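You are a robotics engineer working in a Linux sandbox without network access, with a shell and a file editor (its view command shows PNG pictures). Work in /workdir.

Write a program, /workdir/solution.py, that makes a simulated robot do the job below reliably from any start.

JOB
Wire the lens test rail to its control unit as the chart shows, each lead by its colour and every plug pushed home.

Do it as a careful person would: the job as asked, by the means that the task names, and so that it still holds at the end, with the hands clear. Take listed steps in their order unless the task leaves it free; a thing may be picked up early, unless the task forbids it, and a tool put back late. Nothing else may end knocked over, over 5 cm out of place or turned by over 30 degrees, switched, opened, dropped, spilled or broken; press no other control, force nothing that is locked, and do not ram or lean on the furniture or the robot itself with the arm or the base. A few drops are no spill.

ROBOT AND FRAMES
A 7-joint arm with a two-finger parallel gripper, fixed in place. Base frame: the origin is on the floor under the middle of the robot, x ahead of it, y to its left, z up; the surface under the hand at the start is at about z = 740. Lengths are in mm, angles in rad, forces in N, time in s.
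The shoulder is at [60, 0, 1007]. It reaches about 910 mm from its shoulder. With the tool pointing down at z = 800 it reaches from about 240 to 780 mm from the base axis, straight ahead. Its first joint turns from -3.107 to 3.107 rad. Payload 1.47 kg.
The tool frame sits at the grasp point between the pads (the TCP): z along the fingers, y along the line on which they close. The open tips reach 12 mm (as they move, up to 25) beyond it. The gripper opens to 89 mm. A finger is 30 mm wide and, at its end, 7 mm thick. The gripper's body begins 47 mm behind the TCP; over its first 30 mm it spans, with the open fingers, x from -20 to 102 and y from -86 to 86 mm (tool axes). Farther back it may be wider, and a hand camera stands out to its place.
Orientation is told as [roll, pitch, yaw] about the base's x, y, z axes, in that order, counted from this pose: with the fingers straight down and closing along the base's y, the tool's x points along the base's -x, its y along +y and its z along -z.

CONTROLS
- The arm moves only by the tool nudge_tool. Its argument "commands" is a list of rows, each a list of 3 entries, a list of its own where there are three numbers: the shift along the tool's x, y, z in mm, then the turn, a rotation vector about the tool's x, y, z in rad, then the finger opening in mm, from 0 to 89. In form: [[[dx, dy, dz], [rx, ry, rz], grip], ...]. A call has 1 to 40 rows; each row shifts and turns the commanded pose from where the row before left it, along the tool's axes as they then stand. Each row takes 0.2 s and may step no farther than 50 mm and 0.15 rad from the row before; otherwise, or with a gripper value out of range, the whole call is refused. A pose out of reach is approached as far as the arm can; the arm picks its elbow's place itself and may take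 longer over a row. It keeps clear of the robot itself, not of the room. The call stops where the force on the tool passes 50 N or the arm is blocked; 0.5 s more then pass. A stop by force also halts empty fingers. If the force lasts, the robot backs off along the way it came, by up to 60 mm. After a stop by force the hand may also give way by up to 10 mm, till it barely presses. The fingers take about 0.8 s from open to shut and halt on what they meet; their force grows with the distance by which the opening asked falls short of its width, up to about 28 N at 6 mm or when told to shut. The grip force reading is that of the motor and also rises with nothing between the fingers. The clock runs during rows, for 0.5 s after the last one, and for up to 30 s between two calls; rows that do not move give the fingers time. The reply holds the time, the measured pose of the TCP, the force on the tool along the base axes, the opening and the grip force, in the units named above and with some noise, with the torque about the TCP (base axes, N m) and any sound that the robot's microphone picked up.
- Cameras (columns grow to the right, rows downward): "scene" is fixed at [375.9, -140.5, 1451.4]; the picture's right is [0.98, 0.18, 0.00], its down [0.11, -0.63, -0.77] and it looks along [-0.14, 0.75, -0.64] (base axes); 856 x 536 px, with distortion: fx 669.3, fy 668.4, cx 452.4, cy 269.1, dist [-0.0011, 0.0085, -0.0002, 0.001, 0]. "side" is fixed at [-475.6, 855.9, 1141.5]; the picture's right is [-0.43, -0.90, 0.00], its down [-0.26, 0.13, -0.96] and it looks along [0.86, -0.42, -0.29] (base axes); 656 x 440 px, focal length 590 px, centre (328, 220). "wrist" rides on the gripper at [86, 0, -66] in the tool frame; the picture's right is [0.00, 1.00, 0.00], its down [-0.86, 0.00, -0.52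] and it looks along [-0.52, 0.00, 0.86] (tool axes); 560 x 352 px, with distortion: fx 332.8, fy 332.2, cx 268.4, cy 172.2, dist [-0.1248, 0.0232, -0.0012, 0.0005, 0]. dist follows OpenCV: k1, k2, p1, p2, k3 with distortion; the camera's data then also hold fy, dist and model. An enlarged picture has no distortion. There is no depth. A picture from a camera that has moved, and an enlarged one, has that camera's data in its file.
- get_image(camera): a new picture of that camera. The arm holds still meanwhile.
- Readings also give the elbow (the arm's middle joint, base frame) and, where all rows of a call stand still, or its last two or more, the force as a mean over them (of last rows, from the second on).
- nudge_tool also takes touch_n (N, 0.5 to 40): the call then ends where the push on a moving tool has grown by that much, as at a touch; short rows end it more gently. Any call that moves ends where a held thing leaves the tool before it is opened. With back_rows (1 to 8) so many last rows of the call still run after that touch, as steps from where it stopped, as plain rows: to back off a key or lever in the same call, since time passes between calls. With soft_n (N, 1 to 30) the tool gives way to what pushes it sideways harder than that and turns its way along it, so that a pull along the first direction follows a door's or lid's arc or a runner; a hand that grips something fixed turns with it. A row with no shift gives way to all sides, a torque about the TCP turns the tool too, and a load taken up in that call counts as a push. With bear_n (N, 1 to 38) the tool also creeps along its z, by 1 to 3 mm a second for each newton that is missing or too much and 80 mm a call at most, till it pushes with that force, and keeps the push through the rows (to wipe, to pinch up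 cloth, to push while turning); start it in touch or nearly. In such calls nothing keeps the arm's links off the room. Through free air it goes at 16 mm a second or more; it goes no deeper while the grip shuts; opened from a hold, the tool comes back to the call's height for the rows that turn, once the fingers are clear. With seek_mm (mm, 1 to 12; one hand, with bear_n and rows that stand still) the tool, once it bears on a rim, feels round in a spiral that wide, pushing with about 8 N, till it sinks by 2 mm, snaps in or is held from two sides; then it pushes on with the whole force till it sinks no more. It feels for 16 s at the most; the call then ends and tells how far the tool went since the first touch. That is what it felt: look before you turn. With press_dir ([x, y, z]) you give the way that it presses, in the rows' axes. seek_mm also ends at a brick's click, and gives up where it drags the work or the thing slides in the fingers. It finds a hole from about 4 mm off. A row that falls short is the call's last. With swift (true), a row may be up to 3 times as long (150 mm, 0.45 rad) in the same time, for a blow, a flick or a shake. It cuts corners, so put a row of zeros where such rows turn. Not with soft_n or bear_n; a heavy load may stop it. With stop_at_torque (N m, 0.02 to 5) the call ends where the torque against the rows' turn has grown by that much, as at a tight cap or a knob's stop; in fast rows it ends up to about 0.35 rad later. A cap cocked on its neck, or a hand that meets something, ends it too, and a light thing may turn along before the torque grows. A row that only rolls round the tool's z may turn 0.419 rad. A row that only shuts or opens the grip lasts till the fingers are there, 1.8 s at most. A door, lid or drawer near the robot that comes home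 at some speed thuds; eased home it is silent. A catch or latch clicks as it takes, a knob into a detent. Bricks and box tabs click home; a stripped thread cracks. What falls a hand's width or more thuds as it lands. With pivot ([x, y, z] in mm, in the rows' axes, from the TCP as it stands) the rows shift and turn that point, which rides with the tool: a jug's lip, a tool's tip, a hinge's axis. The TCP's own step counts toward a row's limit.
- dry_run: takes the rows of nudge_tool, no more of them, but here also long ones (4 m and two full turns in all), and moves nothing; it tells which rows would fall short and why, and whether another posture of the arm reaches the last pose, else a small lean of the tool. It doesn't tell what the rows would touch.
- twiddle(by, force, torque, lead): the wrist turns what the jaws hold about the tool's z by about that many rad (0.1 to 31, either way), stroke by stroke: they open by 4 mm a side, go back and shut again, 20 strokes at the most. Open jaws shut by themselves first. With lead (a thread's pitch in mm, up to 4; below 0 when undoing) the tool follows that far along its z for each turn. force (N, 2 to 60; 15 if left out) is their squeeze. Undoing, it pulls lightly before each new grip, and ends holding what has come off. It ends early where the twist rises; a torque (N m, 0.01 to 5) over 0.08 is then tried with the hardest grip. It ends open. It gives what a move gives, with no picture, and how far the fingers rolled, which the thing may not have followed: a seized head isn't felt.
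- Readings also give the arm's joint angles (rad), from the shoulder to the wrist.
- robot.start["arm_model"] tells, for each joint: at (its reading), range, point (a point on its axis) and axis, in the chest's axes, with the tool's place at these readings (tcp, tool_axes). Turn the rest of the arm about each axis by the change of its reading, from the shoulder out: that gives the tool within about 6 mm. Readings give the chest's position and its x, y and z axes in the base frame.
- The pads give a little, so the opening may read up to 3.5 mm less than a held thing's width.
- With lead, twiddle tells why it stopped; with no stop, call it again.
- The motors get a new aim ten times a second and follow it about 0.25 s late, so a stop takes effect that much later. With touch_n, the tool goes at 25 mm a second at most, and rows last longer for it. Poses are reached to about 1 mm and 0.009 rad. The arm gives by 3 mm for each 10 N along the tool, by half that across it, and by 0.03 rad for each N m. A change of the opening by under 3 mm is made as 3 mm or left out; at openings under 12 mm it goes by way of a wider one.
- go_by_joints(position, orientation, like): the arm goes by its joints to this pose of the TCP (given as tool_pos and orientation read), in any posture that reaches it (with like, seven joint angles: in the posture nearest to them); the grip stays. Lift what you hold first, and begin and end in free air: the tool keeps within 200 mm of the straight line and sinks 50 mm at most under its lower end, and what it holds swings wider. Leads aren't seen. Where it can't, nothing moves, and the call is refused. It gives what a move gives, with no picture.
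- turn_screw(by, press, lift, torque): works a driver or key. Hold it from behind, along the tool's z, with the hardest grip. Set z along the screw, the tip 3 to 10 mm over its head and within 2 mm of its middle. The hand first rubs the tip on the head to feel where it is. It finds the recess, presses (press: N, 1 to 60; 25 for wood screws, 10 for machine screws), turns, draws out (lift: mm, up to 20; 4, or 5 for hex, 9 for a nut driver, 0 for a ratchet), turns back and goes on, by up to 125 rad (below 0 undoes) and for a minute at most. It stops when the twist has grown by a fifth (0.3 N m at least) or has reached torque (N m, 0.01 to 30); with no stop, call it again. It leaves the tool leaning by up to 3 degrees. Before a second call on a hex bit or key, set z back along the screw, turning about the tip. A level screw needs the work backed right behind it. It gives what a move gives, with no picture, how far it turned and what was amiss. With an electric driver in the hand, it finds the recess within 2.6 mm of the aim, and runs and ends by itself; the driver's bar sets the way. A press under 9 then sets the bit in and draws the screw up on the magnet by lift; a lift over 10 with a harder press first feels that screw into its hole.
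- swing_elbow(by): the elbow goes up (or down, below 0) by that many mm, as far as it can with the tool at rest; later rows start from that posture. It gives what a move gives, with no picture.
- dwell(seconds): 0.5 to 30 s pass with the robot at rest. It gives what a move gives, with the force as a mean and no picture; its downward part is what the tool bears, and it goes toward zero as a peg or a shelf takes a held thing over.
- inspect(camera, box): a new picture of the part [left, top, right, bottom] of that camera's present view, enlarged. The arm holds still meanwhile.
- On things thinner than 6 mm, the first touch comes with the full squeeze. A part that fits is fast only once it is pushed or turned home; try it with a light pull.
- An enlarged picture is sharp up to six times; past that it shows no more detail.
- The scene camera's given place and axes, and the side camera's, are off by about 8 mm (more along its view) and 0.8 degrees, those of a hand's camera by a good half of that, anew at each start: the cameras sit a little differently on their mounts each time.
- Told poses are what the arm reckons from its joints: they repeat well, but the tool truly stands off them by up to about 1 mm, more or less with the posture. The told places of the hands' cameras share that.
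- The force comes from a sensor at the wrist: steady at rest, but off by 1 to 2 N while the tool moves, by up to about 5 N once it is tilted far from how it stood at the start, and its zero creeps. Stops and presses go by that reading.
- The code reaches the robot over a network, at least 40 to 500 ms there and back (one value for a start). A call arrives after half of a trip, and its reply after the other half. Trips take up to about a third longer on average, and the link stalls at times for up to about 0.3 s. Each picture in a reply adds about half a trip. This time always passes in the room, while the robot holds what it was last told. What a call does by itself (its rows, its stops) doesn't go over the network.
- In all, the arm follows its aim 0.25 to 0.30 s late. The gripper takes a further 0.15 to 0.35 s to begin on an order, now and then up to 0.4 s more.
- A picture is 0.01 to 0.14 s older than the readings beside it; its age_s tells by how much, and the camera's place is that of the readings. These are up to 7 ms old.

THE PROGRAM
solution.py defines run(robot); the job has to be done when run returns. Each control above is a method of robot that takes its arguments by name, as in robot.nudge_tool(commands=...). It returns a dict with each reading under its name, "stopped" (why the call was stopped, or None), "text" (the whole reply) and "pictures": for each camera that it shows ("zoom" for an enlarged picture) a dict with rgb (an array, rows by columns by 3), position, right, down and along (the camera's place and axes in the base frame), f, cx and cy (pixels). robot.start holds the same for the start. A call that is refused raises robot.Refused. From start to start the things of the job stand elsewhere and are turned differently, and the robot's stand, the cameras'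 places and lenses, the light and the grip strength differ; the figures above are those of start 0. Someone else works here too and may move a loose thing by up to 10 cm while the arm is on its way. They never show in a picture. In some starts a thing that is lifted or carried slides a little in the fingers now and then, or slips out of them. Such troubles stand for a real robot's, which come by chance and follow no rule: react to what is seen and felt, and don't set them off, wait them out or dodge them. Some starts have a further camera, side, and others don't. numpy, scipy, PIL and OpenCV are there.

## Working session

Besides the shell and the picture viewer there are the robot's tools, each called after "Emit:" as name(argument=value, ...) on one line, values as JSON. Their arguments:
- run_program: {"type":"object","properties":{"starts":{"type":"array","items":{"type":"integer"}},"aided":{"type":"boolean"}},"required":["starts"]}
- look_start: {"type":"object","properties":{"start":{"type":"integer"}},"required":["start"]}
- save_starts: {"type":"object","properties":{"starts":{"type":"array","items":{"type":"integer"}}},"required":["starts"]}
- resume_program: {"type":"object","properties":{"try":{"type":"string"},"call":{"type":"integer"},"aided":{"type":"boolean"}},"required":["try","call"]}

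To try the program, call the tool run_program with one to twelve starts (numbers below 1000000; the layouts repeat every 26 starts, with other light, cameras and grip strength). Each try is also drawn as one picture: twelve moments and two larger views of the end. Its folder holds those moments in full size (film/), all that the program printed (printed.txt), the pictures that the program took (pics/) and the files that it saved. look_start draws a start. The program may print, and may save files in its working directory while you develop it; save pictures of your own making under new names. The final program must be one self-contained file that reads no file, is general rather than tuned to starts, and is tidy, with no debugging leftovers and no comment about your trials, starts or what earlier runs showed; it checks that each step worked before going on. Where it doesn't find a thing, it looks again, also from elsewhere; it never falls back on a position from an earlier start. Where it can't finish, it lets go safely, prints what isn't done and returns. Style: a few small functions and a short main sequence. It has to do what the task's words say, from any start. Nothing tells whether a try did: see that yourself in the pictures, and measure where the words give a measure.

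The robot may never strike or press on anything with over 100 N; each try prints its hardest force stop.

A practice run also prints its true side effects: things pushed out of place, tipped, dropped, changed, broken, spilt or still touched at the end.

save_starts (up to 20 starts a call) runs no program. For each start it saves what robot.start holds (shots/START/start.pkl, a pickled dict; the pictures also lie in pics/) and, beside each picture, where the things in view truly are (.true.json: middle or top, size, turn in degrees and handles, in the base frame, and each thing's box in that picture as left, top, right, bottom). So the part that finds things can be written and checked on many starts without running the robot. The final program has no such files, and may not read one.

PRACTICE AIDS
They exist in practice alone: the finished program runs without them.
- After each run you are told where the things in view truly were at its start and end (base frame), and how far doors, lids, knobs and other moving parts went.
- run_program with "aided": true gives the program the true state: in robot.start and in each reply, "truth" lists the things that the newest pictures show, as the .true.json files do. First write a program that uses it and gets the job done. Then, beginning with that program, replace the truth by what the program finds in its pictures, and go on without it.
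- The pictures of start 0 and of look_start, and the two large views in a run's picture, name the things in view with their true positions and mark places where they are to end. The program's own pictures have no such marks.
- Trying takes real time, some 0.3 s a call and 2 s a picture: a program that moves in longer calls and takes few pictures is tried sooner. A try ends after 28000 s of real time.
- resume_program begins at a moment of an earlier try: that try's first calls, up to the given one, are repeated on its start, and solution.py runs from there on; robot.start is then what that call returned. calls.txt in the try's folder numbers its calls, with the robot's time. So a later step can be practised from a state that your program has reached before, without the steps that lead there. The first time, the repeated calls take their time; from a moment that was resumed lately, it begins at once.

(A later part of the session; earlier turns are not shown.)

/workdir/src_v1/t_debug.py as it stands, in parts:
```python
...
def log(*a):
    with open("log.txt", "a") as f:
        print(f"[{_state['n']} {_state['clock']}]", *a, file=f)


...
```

Emit:
run_program(starts=[4,9,3,11], aided=false)

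```text
start 4: the program ran to its end; ended at 775 s after 403 calls; force stops 0; side effects: none; picture: runs/014_start4/film.png
truly, at the start (base frame, mm): yellow lead middle [442.0, 369.0, 742.0]; yellow plug middle [325.0, 476.0, 746.0], turned 39.0 degrees; yellow plug middle [363.0, 506.0, 746.0], turned 39.0 degrees; red lead middle [128.0, 667.0, 743.0]; red plug middle [209.0, 529.0, 746.0], turned -144.0 degrees; red plug middle [245.0, 567.0, 746.0], turned -146.0 degrees; white lead middle [407.0, 288.0, 742.0]; white plug middle [260.0, 345.0, 745.0], turned 60.0 degrees; white plug middle [284.0, 387.0, 745.0], turned 60.0 degrees; blue lead middle [167.0, 606.0, 744.0]; blue plug middle [211.0, 442.0, 746.0], turned -157.0 degrees; blue plug middle [247.0, 481.0, 746.0], turned -163.0 degrees
truly, at the end (base frame, mm): yellow lead middle [191.0, 472.0, 753.0]; yellow plug middle [399.0, 489.0, 787.0], turned 136.0 degrees; yellow plug middle [111.0, 628.0, 747.0], turned 133.0 degrees; red lead middle [246.0, 446.0, 757.0]; red plug middle [271.0, 449.0, 747.0], turned 32.0 degrees; red plug middle [439.0, 451.0, 788.0], turned -45.0 degrees; white lead middle [296.0, 392.0, 766.0]; white plug middle [321.0, 569.0, 788.0], turned -45.0 degrees; white plug middle [479.0, 411.0, 788.0], turned -45.0 degrees; blue lead middle [67.0, 445.0, 671.0]; blue plug middle [127.0, 409.0, 746.0], turned 157.0 degrees; blue plug middle [58.0, 467.0, 422.0], turned 104.0 degrees
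Trying again: the blue plug slipped, was held back or did not go into MOTOR
Trying again: the red plug slipped, was held back or did not go into LAMP
Trying again: the white plug slipped, was held back or did not go into CAMERA
Trying again: the blue lead does not lie free where it was seen
Trying again: the blue lead does not lie free where it was seen
Trying again: the blue lead does not lie free where it was seen
Trying again: the blue lead does not lie free where it was seen
Trying again: the blue lead does not lie free where it was seen
Trying again: the blue lead does not lie free where it was seen
Trying again: the blue lead does not lie free where it was seen
Trying again: the blue lead does not lie free where it was seen
Trying again: the blue lead does not lie free where it was seen
Trying again: the blue lead does not lie free where it was seen
Trying again: the yellow plug slipped, was held back or did not go into WHEEL
Not done: LAMP, WHEEL, MOTOR, PORT 4

start 9: the program ran to its end; ended at 1058 s after 611 calls; force stops 0; side effects: none; picture: runs/014_start9/film.png
truly, at the start (base frame, mm): yellow lead middle [428.0, 4.0, 742.0]; yellow plug middle [467.0, 157.0, 746.0], turned -23.0 degrees; yellow plug middle [511.0, 138.0, 746.0], turned -23.0 degrees; red lead middle [440.0, 454.0, 742.0]; red plug middle [424.0, 297.0, 746.0], turned -177.0 degrees; red plug middle [472.0, 300.0, 746.0], turned -177.0 degrees; white lead middle [276.0, -9.0, 735.0]; white plug middle [337.0, 135.0, 745.0], turned -32.0 degrees; white plug middle [378.0, 109.0, 745.0], turned -32.0 degrees; blue lead middle [319.0, 365.0, 742.0]; blue plug middle [316.0, 205.0, 746.0], turned -172.0 degrees; blue plug middle [364.0, 212.0, 746.0],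 turned -172.0 degrees
truly, at the end (base frame, mm): yellow lead middle [402.0, 229.0, 759.0]; yellow plug middle [530.0, 373.0, 788.0], turned -89.0 degrees; yellow plug middle [530.0, 114.0, 788.0], turned -90.0 degrees; red lead middle [391.0, 218.0, 757.0]; red plug middle [427.0, 442.0, 747.0], turned 140.0 degrees; red plug middle [530.0, 58.0, 788.0], turned -88.0 degrees; white lead middle [334.0, -27.0, 751.0]; white plug middle [336.0, 136.0, 745.0], turned -39.0 degrees; white plug middle [530.0, 2.0, 788.0], turned -90.0 degrees; blue lead middle [353.0, 120.0, 756.0]; blue plug middle [532.0, -54.0, 788.0], turned -90.0 degrees; blue plug middle [344.0, 358.0, 747.0], turned -67.0 degrees
Trying again: the red plug slipped, was held back or did not go into LAMP
Trying again: the blue plug slipped, was held back or did not go into MOTOR
Trying again: the red plug slipped, was held back or did not go into LAMP
Trying again: the red plug slipped, was held back or did not go into LAMP
Trying again: the red plug slipped, was held back or did not go into LAMP
Trying again: the red plug slipped, was held back or did not go into LAMP
Trying again: the red plug slipped, was held back or did not go into LAMP
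Trying again: the red plug slipped, was held back or did not go into LAMP
Trying again: the red plug slipped, was held back or did not go into LAMP
Trying again: the red plug slipped, was held back or did not go into LAMP
Trying again: the red plug slipped, was held back or did not go into LAMP
Trying again: the red plug slipped, was held back or did not go into LAMP
Trying again: the red plug slipped, was held back or did not go into LAMP
Trying again: the red plug slipped, was held back or did not go into LAMP
Trying again: the red plug slipped, was held back or did not go into LAMP
Trying again: the yellow plug slipped, was held back or did not go into WHEEL
Trying again: the yellow plug slipped, was held back or did not go into WHEEL
Trying again: the blue plug slipped, was held back or did not go into MOTOR
Not done: LAMP, MOTOR, CAMERA

start 3: the program ran to its end; ended at 937 s after 546 calls; force stops 0; side effects: none; picture: runs/014_start3/film.png
truly, at the start (base frame, mm): yellow lead middle [392.0, 318.0, 742.0]; yellow plug middle [293.0, 440.0, 746.0], turned 30.0 degrees; yellow plug middle [334.0, 464.0, 746.0], turned 30.0 degrees; red lead middle [109.0, 641.0, 742.0]; red plug middle [226.0, 535.0, 746.0], turned -123.0 degrees; red plug middle [252.0, 576.0, 746.0], turned -123.0 degrees; white lead middle [289.0, 328.0, 742.0]; white plug middle [168.0, 429.0, 745.0], turned 41.0 degrees; white plug middle [204.0, 461.0, 745.0], turned 41.0 degrees; blue lead middle [-33.0, 651.0, 742.0]; blue plug middle [95.0, 555.0, 746.0], turned -119.0 degrees; blue plug middle [117.0, 597.0, 746.0], turned -117.0 degrees
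truly, at the end (base frame, mm): yellow lead middle [129.0, 523.0, 750.0]; yellow plug middle [45.0, 685.0, 747.0], turned -67.0 degrees; yellow plug middle [364.0, 526.0, 787.0], turned -45.0 degrees; red lead middle [189.0, 547.0, 760.0]; red plug middle [404.0, 487.0, 788.0], turned -46.0 degrees; red plug middle [125.0, 757.0, 786.0], turned -44.0 degrees; white lead middle [294.0, 394.0, 765.0]; white plug middle [286.0, 521.0, 755.0], turned 8.0 degrees; white plug middle [444.0, 447.0, 788.0], turned -45.0 degrees; blue lead middle [265.0, 410.0, 776.0]; blue plug middle [485.0, 409.0, 788.0], turned -45.0 degrees; blue plug middle [191.0, 497.0, 747.0], turned 71.0 degrees
Trying again: the yellow plug slipped, was held back or did not go into WHEEL
Trying again: the yellow plug slipped, was held back or did not go into WHEEL
Trying again: the yellow plug slipped, was held back or did not go into WHEEL
Trying again: the yellow plug slipped, was held back or did not go into WHEEL
Trying again: the yellow plug slipped, was held back or did not go into WHEEL
Trying again: the yellow plug slipped, was held back or did not go into WHEEL
Trying again: the yellow lead does not lie free where it was seen
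Trying again: the yellow plug slipped, was held back or did not go into WHEEL
Trying again: the yellow plug slipped, was held back or did not go into WHEEL
Trying again: the yellow lead does not lie free where it was seen
Trying again: the yellow plug slipped, was held back or did not go into WHEEL
Not done: WHEEL, MOTOR, CAMERA

start 11: the program ran to its end; ended at 718 s after 340 calls; force stops 0; side effects: none; picture: runs/014_start11/film.png
truly, at the start (base frame, mm): yellow lead middle [456.0, 356.0, 742.0]; yellow plug middle [346.0, 436.0, 746.0], turned 75.0 degrees; yellow plug middle [358.0, 482.0, 746.0], turned 75.0 degrees; red lead middle [153.0, 630.0, 743.0]; red plug middle [281.0, 537.0, 746.0], turned -121.0 degrees; red plug middle [300.0, 579.0, 746.0], turned -117.0 degrees; white lead middle [386.0, 265.0, 742.0]; white plug middle [258.0, 357.0, 745.0], turned 45.0 degrees; white plug middle [292.0, 392.0, 745.0], turned 45.0 degrees; blue lead middle [100.0, 602.0, 743.0]; blue plug middle [193.0, 467.0, 746.0], turned -139.0 degrees; blue plug middle [220.0, 505.0, 746.0], turned -127.0 degrees
truly, at the end (base frame, mm): yellow lead middle [346.0, 368.0, 760.0]; yellow plug middle [382.0, 406.0, 747.0], turned 64.0 degrees; yellow plug middle [365.0, 526.0, 788.0], turned -44.0 degrees; red lead middle [214.0, 572.0, 769.0]; red plug middle [404.0, 486.0, 788.0], turned 136.0 degrees; red plug middle [129.0, 761.0, 788.0], turned -44.0 degrees; white lead middle [386.0, 265.0, 742.0]; white plug middle [258.0, 357.0, 745.0], turned 45.0 degrees; white plug middle [292.0, 392.0, 745.0], turned 45.0 degrees; blue lead middle [-70.0, 556.0, 659.0]; blue plug middle [-31.0, 592.0, 749.0], turned 80.0 degrees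; blue plug middle [51.0, 539.0, 747.0], turned 83.0 degrees
Trying again: a viewpoint is out of reach
Trying again: a viewpoint is out of reach
Trying again: a viewpoint is out of reach
Trying again: a viewpoint is out of reach
Trying again: a viewpoint is out of reach
Trying again: a viewpoint is out of reach
Trying again: a viewpoint is out of reach
Trying again: a viewpoint is out of reach
Trying again: a viewpoint is out of reach
Trying again: the yellow lead does not lie free where it was seen
Trying again: the red plug slipped, was held back or did not go into LAMP
Trying again: the blue plug slipped, was held back or did not go into MOTOR
Trying again: a viewpoint is out of reach
Trying again: the blue lead does not lie free where it was seen
Trying again: a viewpoint is out of reach
Not done: WHEEL, MOTOR, CAMERA, PORT 3, PORT 4
```

```bash
cd /workdir && cat > lg.sh <<'E'
#!/bin/bash
grep -v "  cand\|\] fit\|\] rough" runs/$1/log.txt | grep -v "   \. .*None None$\|   \. inspect\|   \. .*snap$" | grep -v "   \. .*touch_n': \(3.5\|5\)" | sed -E "s/\[[-0-9., ]{40,}\] //; s/; the commanded pose is now the measured one//; s/ +/ /g" | cut -c1-${2:-170}
E
chmod +x lg.sh; ./lg.sh 014_start9 | head -90
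```

```text
[25 35.2] ends w>PORT 3[-158. 7.]R r>LAMP[-72. 171.]R y>PORT 1[-27. 38.]C r>PORT 2[-120. 168.]R w>CAMERA[-199. 33.]R b>MOTOR[-178. 85.]R b>PORT 4[-226. 78.]R y>WHEEL[-71.
[25 35.2] haul yellow 84.0 [-60. -39. 2.]
[28 41.3] free place [-125. 90. 4.] 90.0 26.0
[32 49.5] touched -0.92
[34 51.9] width 1.9
[45 75.5] ends y>PORT 1[-127. 91.]R w>PORT 3[-158. 7.]R r>LAMP[-72. 171.]R r>PORT 2[-119. 168.]R b>MOTOR[-178. 85.]R w>CAMERA[-199. 33.]R b>PORT 4[-226. 78.]R y>WHEEL[-71
[45 75.5] free place [-105. 130. 4.] 0.0 36.0
[48 82.6] close yellow PORT 1 [-126.3 91.2 6.5] 88.5 0.88 0.09 0.0
[52 89.9] touched -0.75
[54 92.3] width 12.7
[55 92.3] in hand yellow [-0.7 0. 0.4] 0.1 0.75 12.7
[58 100.5] in hand yellow [-0.6 -0. 0.7] -0.3 0.72 12.7
[62 108.4] push 19.0 [2. 0.7 0.1] [-18.9 -1.7 9.4] snap
[63 111.2] push 1.5 [1.9 0.7 0. ] [-1.8 1.5 0.5] snap
[69 117.6] ends w>PORT 3[-158. 7.]R r>LAMP[-72. 171.]R w>CAMERA[-199. 33.]R r>PORT 2[-119. 168.]R b>MOTOR[-179. 86.]R b>PORT 4[-226. 78.]R y>WHEEL[-71. 58.]R
[69 117.6] free place [-165. -160. 4.] 0.0 22.0
[72 123.5] close white PORT 3 [-157.8 8.5 5. ] 57.9 0.91 0.09 0.0
[76 130.9] touched -0.55
[78 133.5] width 16.7
[79 133.5] in hand white [-0.2 0. 1. ] -1.3 0.65 16.7
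[82 143.8] in hand white [-0.5 0. 1.4] -4.3 0.65 16.7
[86 151.8] push 19.0 [1.1 0.6 0.5] [-20.2 -0.1 11.2] snap
[87 154.5] push 1.5 [1. 0.6 0.4] [-2.2 1.5 3.2] snap
[93 161.0] ends r>LAMP[-71. 171.]R r>PORT 2[-120. 168.]R b>PORT 4[-227. 79.]R b>MOTOR[-179. 86.]R w>CAMERA[-199. 33.]R y>WHEEL[-71. 58.]R
[93 161.0] free place [-165. 330. 4.] -69.0 43.0
[96 166.7] close red LAMP [-71.6 170.5 6.5] -87.5 0.89 0.09 0.0
[100 174.4] touched -0.95
[102 176.8] width 12.7
[103 176.8] in hand red [-0.6 0. 0. ] -1.1 0.67 12.7
[106 187.3] in hand red [-1. 0. 0.8] -1.9 0.78 12.7
[114 202.9] gap LAMP None
[114 202.9] TROUBLE the red plug slipped, was held back or did not go into LAMP
[118 206.0] ends b>MOTOR[-178. 85.]R r>PORT 2[-120. 169.]R b>PORT 4[-226. 78.]R r>PORT 2[-165. 330.]R w>CAMERA[-199. 33.]R y>WHEEL[-71. 58.]R
[118 206.0] free place [-105. 130. 4.] 0.0 16.0
[121 211.9] close blue MOTOR [-178.9 84.9 6.5] -82.8 0.9 0.09 0.0
[125 219.1] touched -0.55
[127 221.6] width 12.7
[128 221.6] in hand blue [-0. 0. 0.7] -1.1 0.71 12.7
[131 231.5] in hand blue [-0.6 0. 1.2] -0.6 0.74 13.2
[139 245.8] gap MOTOR None
[139 245.8] TROUBLE the blue plug slipped, was held back or did not go into MOTOR
[143 248.6] ends b>PORT 4[-226. 78.]R b>MOTOR[-106. 125.]R w>CAMERA[-199. 33.]R y>WHEEL[-71. 58.]R r>PORT 2[-120. 169.]R r>PORT 2[-165. 330.]
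[143 248.6] free place [-175. -110. 4.] 0.0 24.0
[146 254.5] close blue PORT 4 [-226.6 78.1 6.5] -82.7 0.88 0.09 -0.0
[150 261.7] touched -0.55
[152 264.3] width 13.2
[153 264.3] in hand blue [-0.4 0. 0.6] -1.1 0.67 13.2
[156 281.9] in hand blue [-1.7 0. 1.7] -2.7 0.78 12.7
[160 289.9] push 19.0 [ 1. 0.4 -0.3] [-18.9 0.7 8.8] snap
[161 292.6] push 1.5 [ 1.1 0.4 -0.2] [-1.6 1.6 -2. ] snap
[167 298.8] ends r>LAMP[-166. 330.]R y>WHEEL[-71. 57.]R w>CAMERA[-199. 33.]R b>MOTOR[-98. 125.]R r>PORT 2[-120. 169.]R
[167 298.8] free place [-165. 280. 4.] 0.0 21.0
[170 304.1] close red LAMP [-165.4 329.7 6.5] -49.0 0.89 0.09 0.0
[174 311.7] touched -0.95
[176 314.1] width 12.7
[177 314.1] in hand red [ 0. -0. 0.5] -1.9 0.73 12.7
[180 323.2] in hand red [-0.3 0. 0.3] -2.1 0.78 12.7
[188 339.1] gap LAMP None
[188 339.1] TROUBLE the red plug slipped, was held back or did not go into LAMP
[192 342.4] ends r>LAMP[-131. 169.]R w>CAMERA[-199. 33.]R y>WHEEL[-71. 58.]R b>MOTOR[-98. 125.]R r>PORT 2[-165. 274.]R
[192 342.4] free place [-165. 330. 4.] 0.0 22.0
[195 347.9] close red LAMP [-131.1 168.3 6.5] -87.6 0.89 0.09 0.0
[199 355.2] touched -0.75
[201 357.6] width 12.7
[202 357.6] in hand red [-0.9 0. -0.3] -1.1 0.71 12.7
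[205 368.5] in hand red [-1.7 0. 0.8] -1.9 0.78 12.7
[208 378.5] . nudge {'commands': 5, 'touch_n': 4} [356.5, 442.7, 768.7] [0.3, 0.0, 0.6] 12.7 stopped in row 5: the force on the tool changed by as much as was asked; the 
[213 384.0] gap LAMP None
[213 384.0] TROUBLE the red plug slipped, was held back or did not go into LAMP
[217 387.1] ends r>LAMP[-168. 325.]R b>MOTOR[-97. 125.]R y>WHEEL[-71. 58.]R w>CAMERA[-199. 33.]R r>PORT 2[-164. 272.]R
[217 387.1] free place [-105. 330. 4.] 0.0 4.0
[220 393.2] close red LAMP [-167.4 325.2 6.5] 7.3 0.9 0.09 0.0
[224 401.1] touched -0.75
[226 403.7] width 12.7
[227 403.7] in hand red [-0.2 0. 0.5] -1.3 0.73 12.7
[230 413.2] in hand red [-0.6 0. 0.2] -1.9 0.79 12.7
[238 426.1] gap LAMP None
[238 426.1] TROUBLE the red plug slipped, was held back or did not go into LAMP
[242 429.2] ends r>PORT 2[-164. 271.]R b>MOTOR[-96. 125.]R y>WHEEL[-71. 58.]R w>CAMERA[-199. 33.]R r>PORT 2[-105. 333.]R
[242 429.2] free place [-165. -50. 4.] 0.0 21.0
[245 433.7] close red PORT 2 [-163.8 270.3 6.5] -15.2 0.9 0.09 0.0
[249 441.4] touched -0.55
[251 444.0] width 12.7
[252 444.0] in hand red [-0.1 -0. 0.6] -1.1 0.73 12.7
[255 463.2] in hand red [0.1 0. 0.3] -1.4 0.8 12.7
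[259 471.1] push 19.0 [ 1.6 0.7 -0.7] [-19.5 0.7 8.2] snap
[260 473.9] push 1.5 [ 1.6 0.7 -0.7] [-1.4 1.9 -2.3] snap
[266 479.3] ends r>LAMP[-98. 348.]R y>WHEEL[-71. 57.]R w>CAMERA[-199. 33.]R b>MOTOR[-95. 125.]R
[266 479.3] free place [-155. 330. 4.] 0.0 14.0
[269 484.1] close red LAMP [-98.3 346.7 6.5] 70.7 0.89 0.09 0.0
```

```bash
cd /workdir && ./lg.sh 014_start11 150 | grep -v "touched\|width\|push 1.5" | head -64; grep "go_by\|REFUSED" runs/014_start11/log.txt | sed -n 9,16p | cut -c1-330
```

```text
[25 38.6] ends b>MOTOR[-130. 75.]R w>PORT 3[-161. -29.]R r>LAMP[-18. 69.]C y>PORT 1[-57. -13.]C y>WHEEL[-99. -38.]R b>PORT 4[-178. 67.]R w>CAMERA[-209
[25 38.6] haul red 138.0 [-60. 200. 2.]
[26 38.6] . go_by_joints {'position': [135.5, 671.6, 931.78], 'orientation': [0.0, 0.25, 2.56], 'like': [1.5, 0.3, 0.0, 1.8, 0.0, 1.1, 2.08]} REFUSED 
[28 45.5] free place [-125. 10. 4.] -95.0 28.0
[41 69.7] ends b>MOTOR[-130. 75.]R w>PORT 3[-161. -29.]R r>LAMP[-28. 81.]C y>PORT 1[-58. -13.]C y>WHEEL[-100. -37.]R b>PORT 4[-179. 67.]R r>PORT 2[-62
[41 69.7] haul red 138.0 [-61. 214. 2.]
[42 69.7] . go_by_joints {'position': [127.17, 685.25, 931.78], 'orientation': [0.0, 0.25, 2.5], 'like': [1.51, 0.3, 0.0, 1.8, 0.0, 1.1, 2.15]} REFUSE
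[43 76.3] TROUBLE a viewpoint is out of reach
[47 80.2] ends b>MOTOR[-129. 74.]R w>PORT 3[-162. -29.]R r>LAMP[-28. 80.]C y>PORT 1[-58. -14.]R y>WHEEL[-99. -38.]R b>PORT 4[-178. 67.]R r>PORT 2[-62.
[47 80.2] haul red 150.0 [-62. 226. 2.]
[48 80.2] . go_by_joints {'position': [117.03, 691.08, 931.78], 'orientation': [0.0, 0.25, 2.52], 'like': [1.52, 0.3, 0.0, 1.8, 0.0, 1.1, 2.14]} REFUS
[49 87.5] TROUBLE a viewpoint is out of reach
[53 92.1] ends b>MOTOR[-130. 75.]R w>PORT 3[-162. -29.]R r>LAMP[-28. 81.]C y>PORT 1[-58. -13.]C y>WHEEL[-100. -37.]R b>PORT 4[-178. 67.]R r>PORT 2[-62
[53 92.1] haul red 162.0 [-65. 238. 2.]
[54 92.1] . go_by_joints {'position': [103.04, 692.48, 931.78], 'orientation': [0.0, 0.25, 2.62], 'like': [1.55, 0.3, 0.0, 1.8, 0.0, 1.1, 2.07]} REFUS
[55 98.7] TROUBLE a viewpoint is out of reach
[59 102.5] ends b>MOTOR[-129. 75.]R w>PORT 3[-161. -29.]R r>LAMP[-28. 81.]C y>PORT 1[-57. -14.]C y>WHEEL[-100. -37.]R b>PORT 4[-178. 67.]R r>PORT 2[-6
[59 102.5] haul red 174.0 [-68. 250. 2.]
[60 102.5] . go_by_joints {'position': [92.44, 698.27, 931.78], 'orientation': [0.0, 0.25, 2.62], 'like': [1.56, 0.3, 0.0, 1.8, 0.0, 1.1, 2.08]} REFUS
[61 109.0] TROUBLE a viewpoint is out of reach
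[65 112.7] ends b>MOTOR[-130. 75.]R w>PORT 3[-162. -29.]R r>LAMP[-28. 81.]C y>PORT 1[-58. -13.]R y>WHEEL[-99. -38.]R b>PORT 4[-179. 67.]R r>PORT 2[-63
[65 112.7] haul red 186.0 [-71. 261. 2.]
[66 112.7] . go_by_joints {'position': [85.87, 709.75, 931.78], 'orientation': [0.0, 0.25, 2.52], 'like': [1.57, 0.3, 0.0, 1.8, 0.0, 1.1, 2.19]} REFUS
[67 119.1] TROUBLE a viewpoint is out of reach
[71 123.0] ends b>MOTOR[-130. 75.]R w>PORT 3[-162. -29.]R r>LAMP[-28. 81.]C y>PORT 1[-58. -13.]R y>WHEEL[-100. -38.]R b>PORT 4[-179. 67.]R r>PORT 2[-6
[71 123.0] haul red 198.0 [-73. 273. 2.]
[72 123.0] . go_by_joints {'position': [73.11, 712.1, 931.78], 'orientation': [0.0, 0.25, 2.61], 'like': [1.59, 0.3, 0.0, 1.8, 0.0, 1.1, 2.12]} REFUSE
[73 129.3] TROUBLE a viewpoint is out of reach
[77 133.1] ends b>MOTOR[-130. 75.]R w>PORT 3[-161. -29.]R r>LAMP[-28. 80.]C y>PORT 1[-58. -13.]C y>WHEEL[-100. -37.]R b>PORT 4[-179. 67.]R r>PORT 2[-6
[77 133.1] haul red 210.0 [-77. 284. 2.]
[78 133.1] . go_by_joints {'position': [57.55, 706.98, 931.78], 'orientation': [0.0, 0.25, 2.77], 'like': [1.61, 0.3, 0.0, 1.8, 0.0, 1.1, 1.98]} REFUS
[79 139.3] TROUBLE a viewpoint is out of reach
[83 143.2] ends b>MOTOR[-130. 75.]R w>PORT 3[-161. -29.]R r>LAMP[-28. 81.]C y>PORT 1[-58. -14.]C y>WHEEL[-99. -37.]R b>PORT 4[-178. 67.]R r>PORT 2[-62
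[83 143.2] haul red 222.0 [-82. 295. 2.]
[84 143.2] . go_by_joints {'position': [44.62, 706.17, 931.78], 'orientation': [0.0, 0.25, 2.85], 'like': [1.63, 0.3, 0.0, 1.8, 0.0, 1.1, 1.92]} REFUS
[85 149.7] TROUBLE a viewpoint is out of reach
[89 153.5] ends b>MOTOR[-129. 75.]R w>PORT 3[-161. -29.]R r>LAMP[-28. 81.]C y>PORT 1[-58. -14.]C y>WHEEL[-99. -37.]R b>PORT 4[-178. 67.]R r>PORT 2[-62
[89 153.5] haul red 234.0 [-88. 306. 2.]
[90 153.5] . go_by_joints {'position': [32.7, 708.34, 931.78], 'orientation': [0.0, 0.25, 2.87], 'like': [1.65, 0.3, 0.0, 1.8, 0.0, 1.1, 1.92]} REFUSE
[91 159.9] TROUBLE a viewpoint is out of reach
[95 163.7] ends b>MOTOR[-129. 75.]R w>PORT 3[-162. -29.]R r>LAMP[-28. 81.]C y>PORT 1[-58. -13.]C y>WHEEL[-99. -37.]R b>PORT 4[-178. 67.]R r>PORT 2[-62
[95 163.7] haul yellow 12.0 [-52. -24. 2.]
[98 169.8] TROUBLE the yellow lead does not lie free where it was seen
[102 173.6] ends b>MOTOR[-129. 75.]R w>PORT 3[-161. -29.]R r>LAMP[-27. 81.]C y>PORT 1[-58. -13.]C y>WHEEL[-99. -37.]R b>PORT 4[-178. 67.]R r>PORT 2[-6
[102 173.6] haul red 444.0 [-111. 219. 2.]
[105 180.8] free place [-145. 10. 4.] -82.0 35.0
[122 231.7] ends w>PORT 3[-162. -29.]R r>LAMP[-53. 146.]R y>WHEEL[-99. -37.]R b>MOTOR[-197. 69.]R y>PORT 1[-58. -14.]C w>CAMERA[-210. -29.]R r>PORT 2[
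[122 231.7] haul yellow 24.0 [-46. -35. 2.]
[125 237.9] free place [-95. 40. 4.] 120.0 17.0
[132 251.9] . nudge {'commands': 5, 'touch_n': 7.0} [363.5, 461.8, 807.7] [0.1, -0.5, 0.2] 0.0 stopped in row 3: the held thing left the tool None
[138 258.6] ends w>PORT 3[-162. -29.]R r>LAMP[-53. 146.]R y>WHEEL[-100. -37.]R b>MOTOR[-197. 69.]R y>PORT 1[-54. -10.]C w>CAMERA[-210. -29.]R r>PORT 2
[138 258.6] haul yellow 216.0 [ -57. -218. 2.]
[141 265.6] free place [-115. 60. 4.] 89.0 22.0
[154 288.2] ends w>PORT 3[-161. -29.]R r>LAMP[-53. 146.]R y>WHEEL[-99. -38.]R b>MOTOR[-197. 69.]R y>PORT 1[-55. -21.]C w>CAMERA[-210. -29.]R r>PORT 2[
[154 288.2] haul yellow 222.0 [ -61. -231. 2.]
[157 296.0] free place [-115. 60. 4.] 89.0 23.0
[174 352.2] ends r>LAMP[-53. 146.]R w>PORT 3[-161. -29.] y>PORT 1[-94. 28.]R b>MOTOR[-197. 69.]R y>WHEEL[ -83. -114.] w>CAMERA[-209. -29.]R r>PORT 2[-
[174 352.2] free place [-125. 210. 4.] 0.0 36.0
[177 359.1] close red LAMP [-53.3 145.9 6.5] -72.5 0.9 0.18 0.3
[184 370.7] in hand red [-0.5 0. -0.9] -1.1 0.77 12.9
[187 382.5] in hand red [-0.5 0. -0.3] -1.7 0.8 12.9
[191 391.6] push 19.0 [-3.5 2.1 -4.4] [-19.1 -7.5 3.2] 
[192 395.5] push 26.0 [-2.8 2.4 -5.2] [-26.2 -9.9 4.6] 
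[196 404.1] in hand red [-0.8 -0. 4.3] -8.6 0.74 12.9
[26 38.6]    . go_by_joints {'position': [135.5, 671.6, 931.78], 'orientation': [0.0, 0.25, 2.56], 'like': [1.5, 0.3, 0.0, 1.8, 0.0, 1.1, 2.08]} REFUSED it found no way there; nothing moved
[38 68.6]    . go_by {'position': [200.63, 453.41, 1141.53], 'orientation': [0.0, 0.3, -2.35], 'like': [1.31, 0.3, 0.0, 1.8, 0.0, 1.1, 0.52]} [200.4, 453.7, 1141.7] [1.326, -0.209, 0.016, 1.848, -0.164, 1.246, 0.586] [0.0, -0.2, 0.4] 16.8 None None
[42 69.7]    . go_by_joints {'position': [127.17, 685.25, 931.78], 'orientation': [0.0, 0.25, 2.5], 'like': [1.51, 0.3, 0.0, 1.8, 0.0, 1.1, 2.15]} REFUSED it found no way there; nothing moved
[44 79.1]    . go_by {'position': [200.63, 453.41, 1141.53], 'orientation': [0.0, 0.3, -2.35], 'like': [1.31, 0.3, 0.0, 1.8, 0.0, 1.1, 0.52]} [200.8, 453.3, 1141.4] [1.323, -0.208, 0.017, 1.847, -0.164, 1.251, 0.586] [0.0, -0.7, 0.0] 16.8 None None
[48 80.2]    . go_by_joints {'position': [117.03, 691.08, 931.78], 'orientation': [0.0, 0.25, 2.52], 'like': [1.52, 0.3, 0.0, 1.8, 0.0, 1.1, 2.14]} REFUSED it found no way there; nothing moved
[50 90.2]    . go_by {'position': [200.63, 453.41, 1141.53], 'orientation': [0.0, 0.3, -2.35], 'like': [1.31, 0.3, 0.0, 1.8, 0.0, 1.1, 0.52]} [200.8, 453.5, 1142.4] [1.314, -0.208, 0.024, 1.843, -0.155, 1.251, 0.583] [0.2, -0.5, 0.3] 16.8 None None
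[54 92.1]    . go_by_joints {'position': [103.04, 692.48, 931.78], 'orientation': [0.0, 0.25, 2.62], 'like': [1.55, 0.3, 0.0, 1.8, 0.0, 1.1, 2.07]} REFUSED it found no way there; nothing moved
[56 101.4]    . go_by {'position': [200.63, 453.41, 1141.53], 'orientation': [0.0, 0.3, -2.35], 'like': [1.31, 0.3, 0.0, 1.8, 0.0, 1.1, 0.52]} [200.7, 452.6, 1141.5] [1.319, -0.208, 0.019, 1.847, -0.157, 1.251, 0.581] [0.2, -0.5, 0.0] 16.8 None None
```

View /workdir/runs/014_start11/film.png

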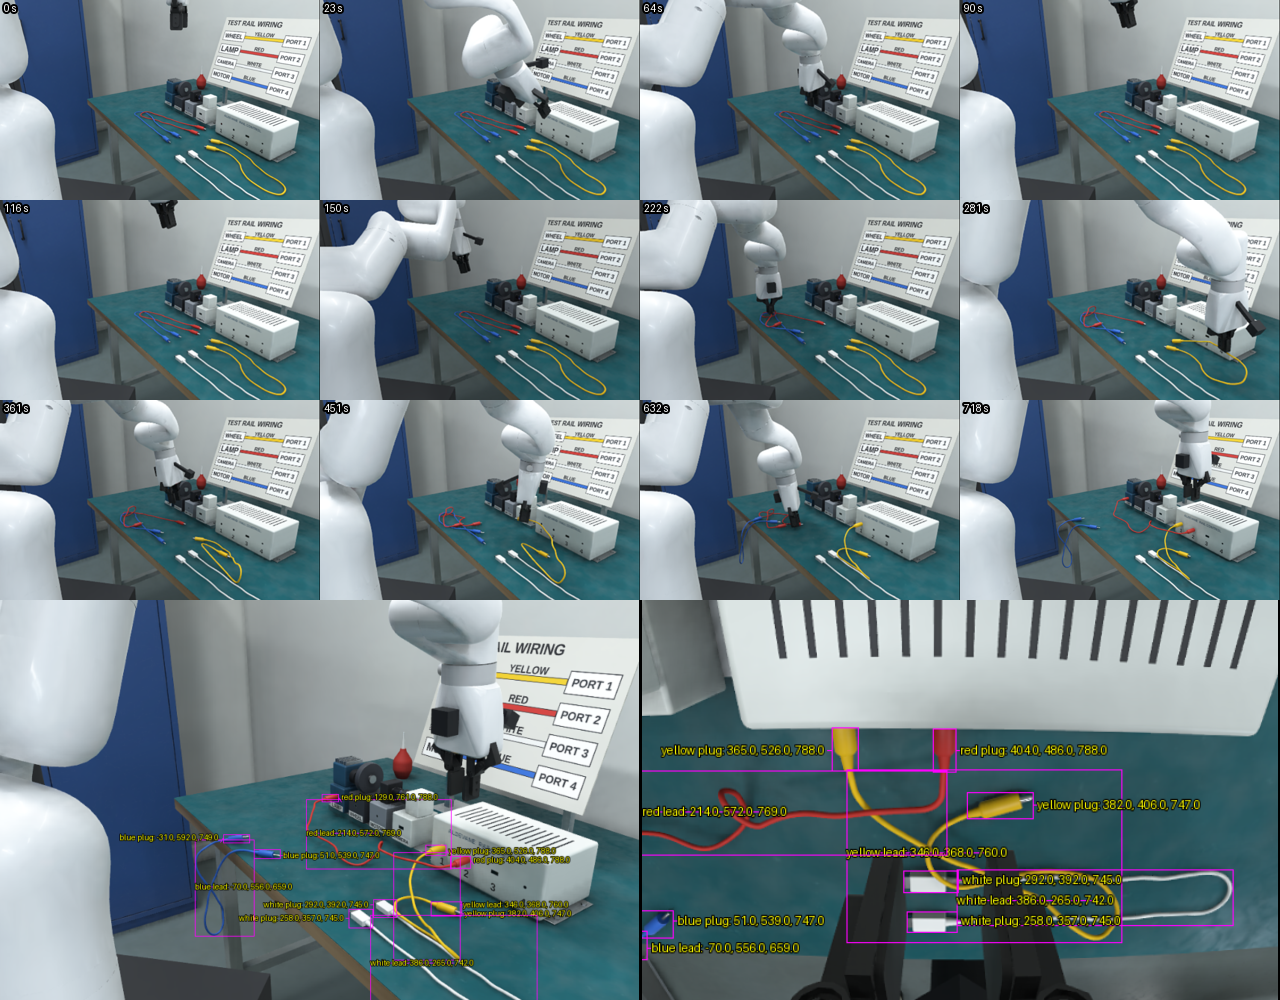

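```bash
cd /workdir && cat build.sh lg.sh && wc -l src/* && cat src/a_base.py
```

```text
#!/bin/bash
cd /workdir
if [ "$1" = final ]; then cat src/[a-e]_*.py | grep -v '#DEBUG' > solution.py
else cat src/[a-e]_*.py src/t_debug.py $1 > solution.py; fi
python3 -m py_compile solution.py && wc -l solution.py
#!/bin/bash
grep -v "  cand\|\] fit\|\] rough" runs/$1/log.txt | grep -v "   \. .*None None$\|   \. inspect\|   \. .*snap$" | grep -v "   \. .*touch_n': \(3.5\|5\)" | sed -E "s/\[[-0-9., ]{40,}\] //; s/; the commanded pose is now the measured one//; s/ +/ /g" | cut -c1-${2:-170}
  259 src/a_base.py
  141 src/b_rig.py
  209 src/c_see.py
  180 src/d_plan.py
  204 src/e_do.py
   23 src/t1.py
   37 src/t_debug.py
 1053 total
"""Wires the lens test rail to its control unit. Lengths in mm, angles in rad, forces in N."""
from collections import deque, namedtuple
from itertools import product

import cv2
import numpy as np
from scipy.optimize import least_squares
from scipy.spatial.transform import Rotation

# The chart: each lead's colour and the two sockets that it joins.
CHART = {"yellow": ("WHEEL", "PORT 1"), "red": ("LAMP", "PORT 2"),
         "white": ("CAMERA", "PORT 3"), "blue": ("MOTOR", "PORT 4")}

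# The rig's frame: origin on the bench under PORT 1, x into the sockets' face, y to the left, z up.
# Each socket: its y and half the width and height of its opening.
SOCKETS = {"LAMP": (333, 3.3, 3.3), "WHEEL": (259, 3.3, 3.3), "MOTOR": (185, 2.25, 2.25),
           "CAMERA": (111, 6.55, 2.8), "PORT 1": (0, 3.3, 3.3), "PORT 2": (-56, 3.3, 3.3),
           "PORT 3": (-112, 6.55, 2.8), "PORT 4": (-168, 2.25, 2.25)}
SOCKET_HEIGHT = 48.0
BENCH_HEIGHT, BENCH_DEPTH = 740.0, 270.0
# How the rig looks from afar: boxes (x, y and z ranges) and their colours.
PALE, BENCH, NAVY = (200, 200, 195), (40, 95, 100), (35, 70, 100)
RIG_LOOKS = [((8, 8), (-190, 22), (98, 98), PALE), ((122, 122), (-190, 22), (98, 98), PALE),
             ((0, 0), (-190, 22), (14, 90), PALE), ((0, 0), (91, 131), (38, 68), PALE),
             ((0, 0), (165, 205), (38, 68), (105, 105, 115)), ((0, 0), (239, 279), (38, 68), (50, 50, 55)),
             ((0, 0), (313, 353), (38, 68), NAVY), ((10, 10), (313, 353), (80, 115), NAVY),
             ((-25, -12), (-220, 380), (0, 0), BENCH), ((-10, 40), (-240, -225), (0, 0), BENCH),
             ((-10, 30), (400, 410), (0, 0), BENCH)]

# Each kind of plug: half the width and height of its body, and the length of its pin.
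# A plug's frame: origin at the front of its body, x along the pin.
Shape = namedtuple("Shape", "wide high pin")
PLUGS = {"yellow": Shape(6.5, 6.5, 10), "red": Shape(6.5, 6.5, 10),
         "white": Shape(8.5, 5.0, 9), "blue": Shape(6.5, 6.5, 14)}
BODY, RELIEF, CABLE, LEAD, STRIDE = 30.0, 10.0, 4.0, 610.0, 6.0
# For each colour, the mix of red, green and blue that sets it off from the bench and the fingers.
TINTS = {"yellow": (0.6, 0.4, -1), "red": (1, -0.5, -0.5), "white": (1, -0.5, 0), "blue": (-0.1, -0.9, 1)}

# The hand with its fingers nearly shut, as boxes in the tool's frame; a plug is held GRIP_BACK behind its front.
TIP, FINGER_HALF, FINGER_THICK, GRIP_BACK = 25.3, 15.0, 7.0, 21.0
HAND = [((-16, 16), (-18, 18), (12, 25)), ((-16, 16), (-24, 24), (-5, 12)), ((-14, 14), (-42, 42), (-22, -22)),
        ((-12, 12), (-62, 62), (-42, -42)), ((-22, 28), (-53, 53), (-125, -47)), ((77, 100), (-14, 14), (-83, -68)),
        ((28, 111), (-14, 14), (-102, -89)), ((-57, -33), (-20, 20), (-123, -85))]
WRIST_REACH = 690.0
# The push that seats a plug, the most that is tried, and the pull on a lead at which the arm stops.
PUSH, HARD_PUSH, TUG = 19.0, 26.0, 7.0

SHOULDER = np.array([60.0, 0.0, 1007.0])
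LENS = np.array([86.0, 0.0, -66.0])
X, Y, Z = np.eye(3)


class Trouble(Exception):
    """A step did not work."""


# ---------------------------------------------------------------- geometry

def turned(vector):
    return Rotation.from_rotvec(vector).as_matrix()


def wrapped(angle):
    return (angle + np.pi) % (2 * np.pi) - np.pi


def bearing(vector):
    return np.arctan2(vector[1], vector[0])


class Pose(namedtuple("Pose", "p R")):
    """A place and its axes. pose(points) takes points out of that frame, pose.local(points) into it."""

    def __call__(self, points):
        return np.asarray(points, float) @ self.R.T + self.p

    def local(self, points):
        return (np.asarray(points, float) - self.p) @ self.R

    def times(self, inner):
        return Pose(self(inner.p), self.R @ inner.R)

    def shifted(self, by):
        return Pose(self.p + by, self.R)

    @property
    def inverse(self):
        return Pose(-self.p @ self.R, self.R.T)

    @property
    def heading(self):
        return bearing(self.R[:, 0])


def level(place, heading):
    return Pose(np.array(place, float), turned(Z * heading))


def hand_axes(heading, lean=0.0, roll=0.0):
    """Fingers down and the hand camera towards heading; lean tips the fingers that way, roll to its left."""
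    return turned(Z * heading) @ turned(X * roll) @ turned(-Y * lean) @ np.diag([1.0, -1.0, -1.0])


def wrist_point(hand):
    return hand((0, 0, -247))


def outward(hand):
    """The bearing of the arm for that pose of the hand."""
    return bearing(hand((0, 0, -120)) - SHOULDER)


def lattice(ranges, step):
    """Evenly spread points in the box with these ranges."""
    return np.array(list(product(*[np.linspace(a, b, int(np.ceil((b - a) / step)) + 1) for a, b in ranges])))


class View:
    """A picture with its camera."""

    def __init__(self, data, mount_error=np.zeros(6)):
        self.data, self.rgb = data, data["rgb"]
        axes = np.array([data["right"], data["down"], data["along"]], float).T
        self.camera = Pose(data["position"] + axes @ mount_error[:3], axes @ turned(mount_error[3:]))

    def pixels(self, points):
        c = self.camera.local(points)
        return c[..., :2] / np.maximum(c[..., 2:], 1) * self.data["f"] + (self.data["cx"], self.data["cy"])

    def shows(self, points, margin=0):
        at = self.pixels(points)
        return np.all((at >= margin) & (at <= np.array(self.rgb.shape[1::-1]) - 1 - margin), axis=-1)

    def spot(self, pixels, height):
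        """Where the rays through these pixels meet the level plane at that height."""
        at = (np.asarray(pixels, float) - (self.data["cx"], self.data["cy"])) / self.data["f"]
        rays = np.insert(at, 2, 1, axis=-1) @ self.camera.R.T
        return self.camera.p + rays * (height - self.camera.p[2]) / np.minimum(rays[..., 2:], -0.01)

    def grain(self, point):
        """The size of a pixel at that point."""
        return self.camera.local(point)[2] / self.data["f"]

    def sample(self, points, image=None):
        """The picture's values at a two-dimensional array of points in space."""
        image = self.rgb if image is None else image
        return cv2.remap(image.astype(np.float32), self.pixels(points).astype(np.float32), None, cv2.INTER_LINEAR)


def sheet(pose, xs, ys):
    """Points in the xy plane of pose; rows follow ys and columns xs."""
    x, y = np.meshgrid(xs, ys)
    return pose(np.dstack([x, y, 0 * x]))


def mean_under(image, mask):
    """The image's mean under the mask, for each place of the mask within the image."""
    return cv2.matchTemplate(np.float32(image), np.float32(mask) / np.float32(mask.sum()), cv2.TM_CCORR)


def peaks(score, least, apart, most):
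    """Rows and columns of the highest local maxima, the highest first."""
    score = np.float32(score)
    rows, columns = np.nonzero((score >= cv2.dilate(score, np.ones((apart, apart)))) & (score > least))
    order = np.argsort(-score[rows, columns])[:most]
    return rows[order], columns[order]


# ---------------------------------------------------------------- the arm

class Arm:
    def __init__(self, robot):
        self.robot, self.reading, self.opening = robot, robot.start, 89.0
        self.mount_error, self.sounds = np.zeros(6), ""
        self.wrist = robot.start["pictures"]["wrist"]
        self.lens_axes = self.pose.R.T @ View(self.wrist).camera.R

    @property
    def pose(self):
        axes = Rotation.from_euler("xyz", self.reading["orientation"]).as_matrix() @ np.diag([-1.0, 1.0, -1.0])
        return Pose(np.array(self.reading["tool_pos"], float), axes)

    @property
    def force(self):
        return np.array(self.reading["contact_force"], float)

    def note(self, reply):
        self.reading = reply
        self.sounds += str(reply.get("heard") or "")

    def send(self, steps, **options):
        """Runs (shift, turn) steps in the tool's axes; tells whether all of them ran."""
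        rows = [[list(map(float, shift)), list(map(float, turn)), float(self.opening)] for shift, turn in steps]
        for first in range(0, len(rows), 40):
            self.note(self.robot.nudge_tool(commands=rows[first:first + 40], **options))
            if self.reading["stopped"]:
                return False
        return True

    def hold(self, rows=2, **options):
        return self.send([(0 * X, 0 * X)] * rows, **options)

    def grip(self, opening):
        self.opening = opening
        self.hold(1)
        return self.reading["width"]

    def swing(self, goal):
        """The turn about the vertical that leads to goal within the range of the last joint."""
        now = self.pose
        turn = wrapped(goal.heading - now.heading)
        if abs(turn) < 0.6:
            return turn
        joint = -self.reading["joint angles"][6]
        twist = joint + wrapped(now.heading - outward(now) - joint)
        return wrapped(goal.heading - outward(goal)) - twist + wrapped(outward(goal) - outward(now))

    def move(self, goal, step=40.0, **options):
        """Goes straight to goal; tells whether it got there without a stop."""
        start, swing = self.pose, self.swing(goal)
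        tilt = Rotation.from_matrix(start.R.T @ turned(-Z * swing) @ goal.R).as_rotvec()
        turn = (abs(swing) + np.linalg.norm(tilt)) / min(0.14, 0.04 + step / 300)
        count = int(np.ceil(max(np.linalg.norm(goal.p - start.p) / step, turn, 1)))
        axes = [turned(Z * swing * t) @ start.R @ turned(tilt * t) for t in np.linspace(0, 1, count + 1)]
        steps = [(a.T @ (goal.p - start.p) / count, Rotation.from_matrix(a.T @ b).as_rotvec())
                 for a, b in zip(axes, axes[1:])]
        return self.send(steps + [(0 * X, 0 * X)], **options)

    def travel(self, goal):
        """Goes to goal through the air above the rig, into the posture with the elbow up."""
        out = outward(goal)
        angles = Rotation.from_matrix(goal.R @ np.diag([-1.0, 1.0, -1.0])).as_euler("xyz")
        posture = [out, 0.3, 0.0, 1.8, 0.0, 1.1, wrapped(out - goal.heading)]
        try:
            self.note(self.robot.go_by_joints(position=goal.p.tolist(), orientation=angles.tolist(),
                                              like=list(map(float, posture))))
            self.hold(1)
        except self.robot.Refused:
            self.move(goal)
        if np.linalg.norm(self.pose.p - goal.p) > 25:
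            raise Trouble("a viewpoint is out of reach")

    def aim(self, target, axes, distance, angle):
        """Puts the hand camera at distance from target, seeing it at that angle from the tool's z."""
        self.travel(Pose(target - axes @ (distance * np.array([-np.sin(angle), 0, np.cos(angle)]) + LENS), axes))

    def photograph(self, points=None):
        """An undistorted picture from the hand camera, enlarged to the given points."""
        size = np.array(self.wrist["rgb"].shape[1::-1])
        low, high = 0 * size, size
        if points is not None:
            c = Pose(self.pose(LENS), self.pose.R @ self.lens_axes).local(points)
            at = np.clip(c[:, :2] / np.maximum(c[:, 2:], 1), -1, 1)
            at *= 1 + self.wrist.get("dist", [0])[0] * (at ** 2).sum(1, keepdims=True)
            at = at * self.wrist["f"] + (self.wrist["cx"], self.wrist["cy"])
            low, high = np.clip(at.min(0), 0, size - 40), np.clip(at.max(0), 40, size)
        reply = self.robot.inspect(camera="wrist", box=[int(v) for v in (*low, *high)])
        return View(reply["pictures"]["zoom"], self.mount_error)
```

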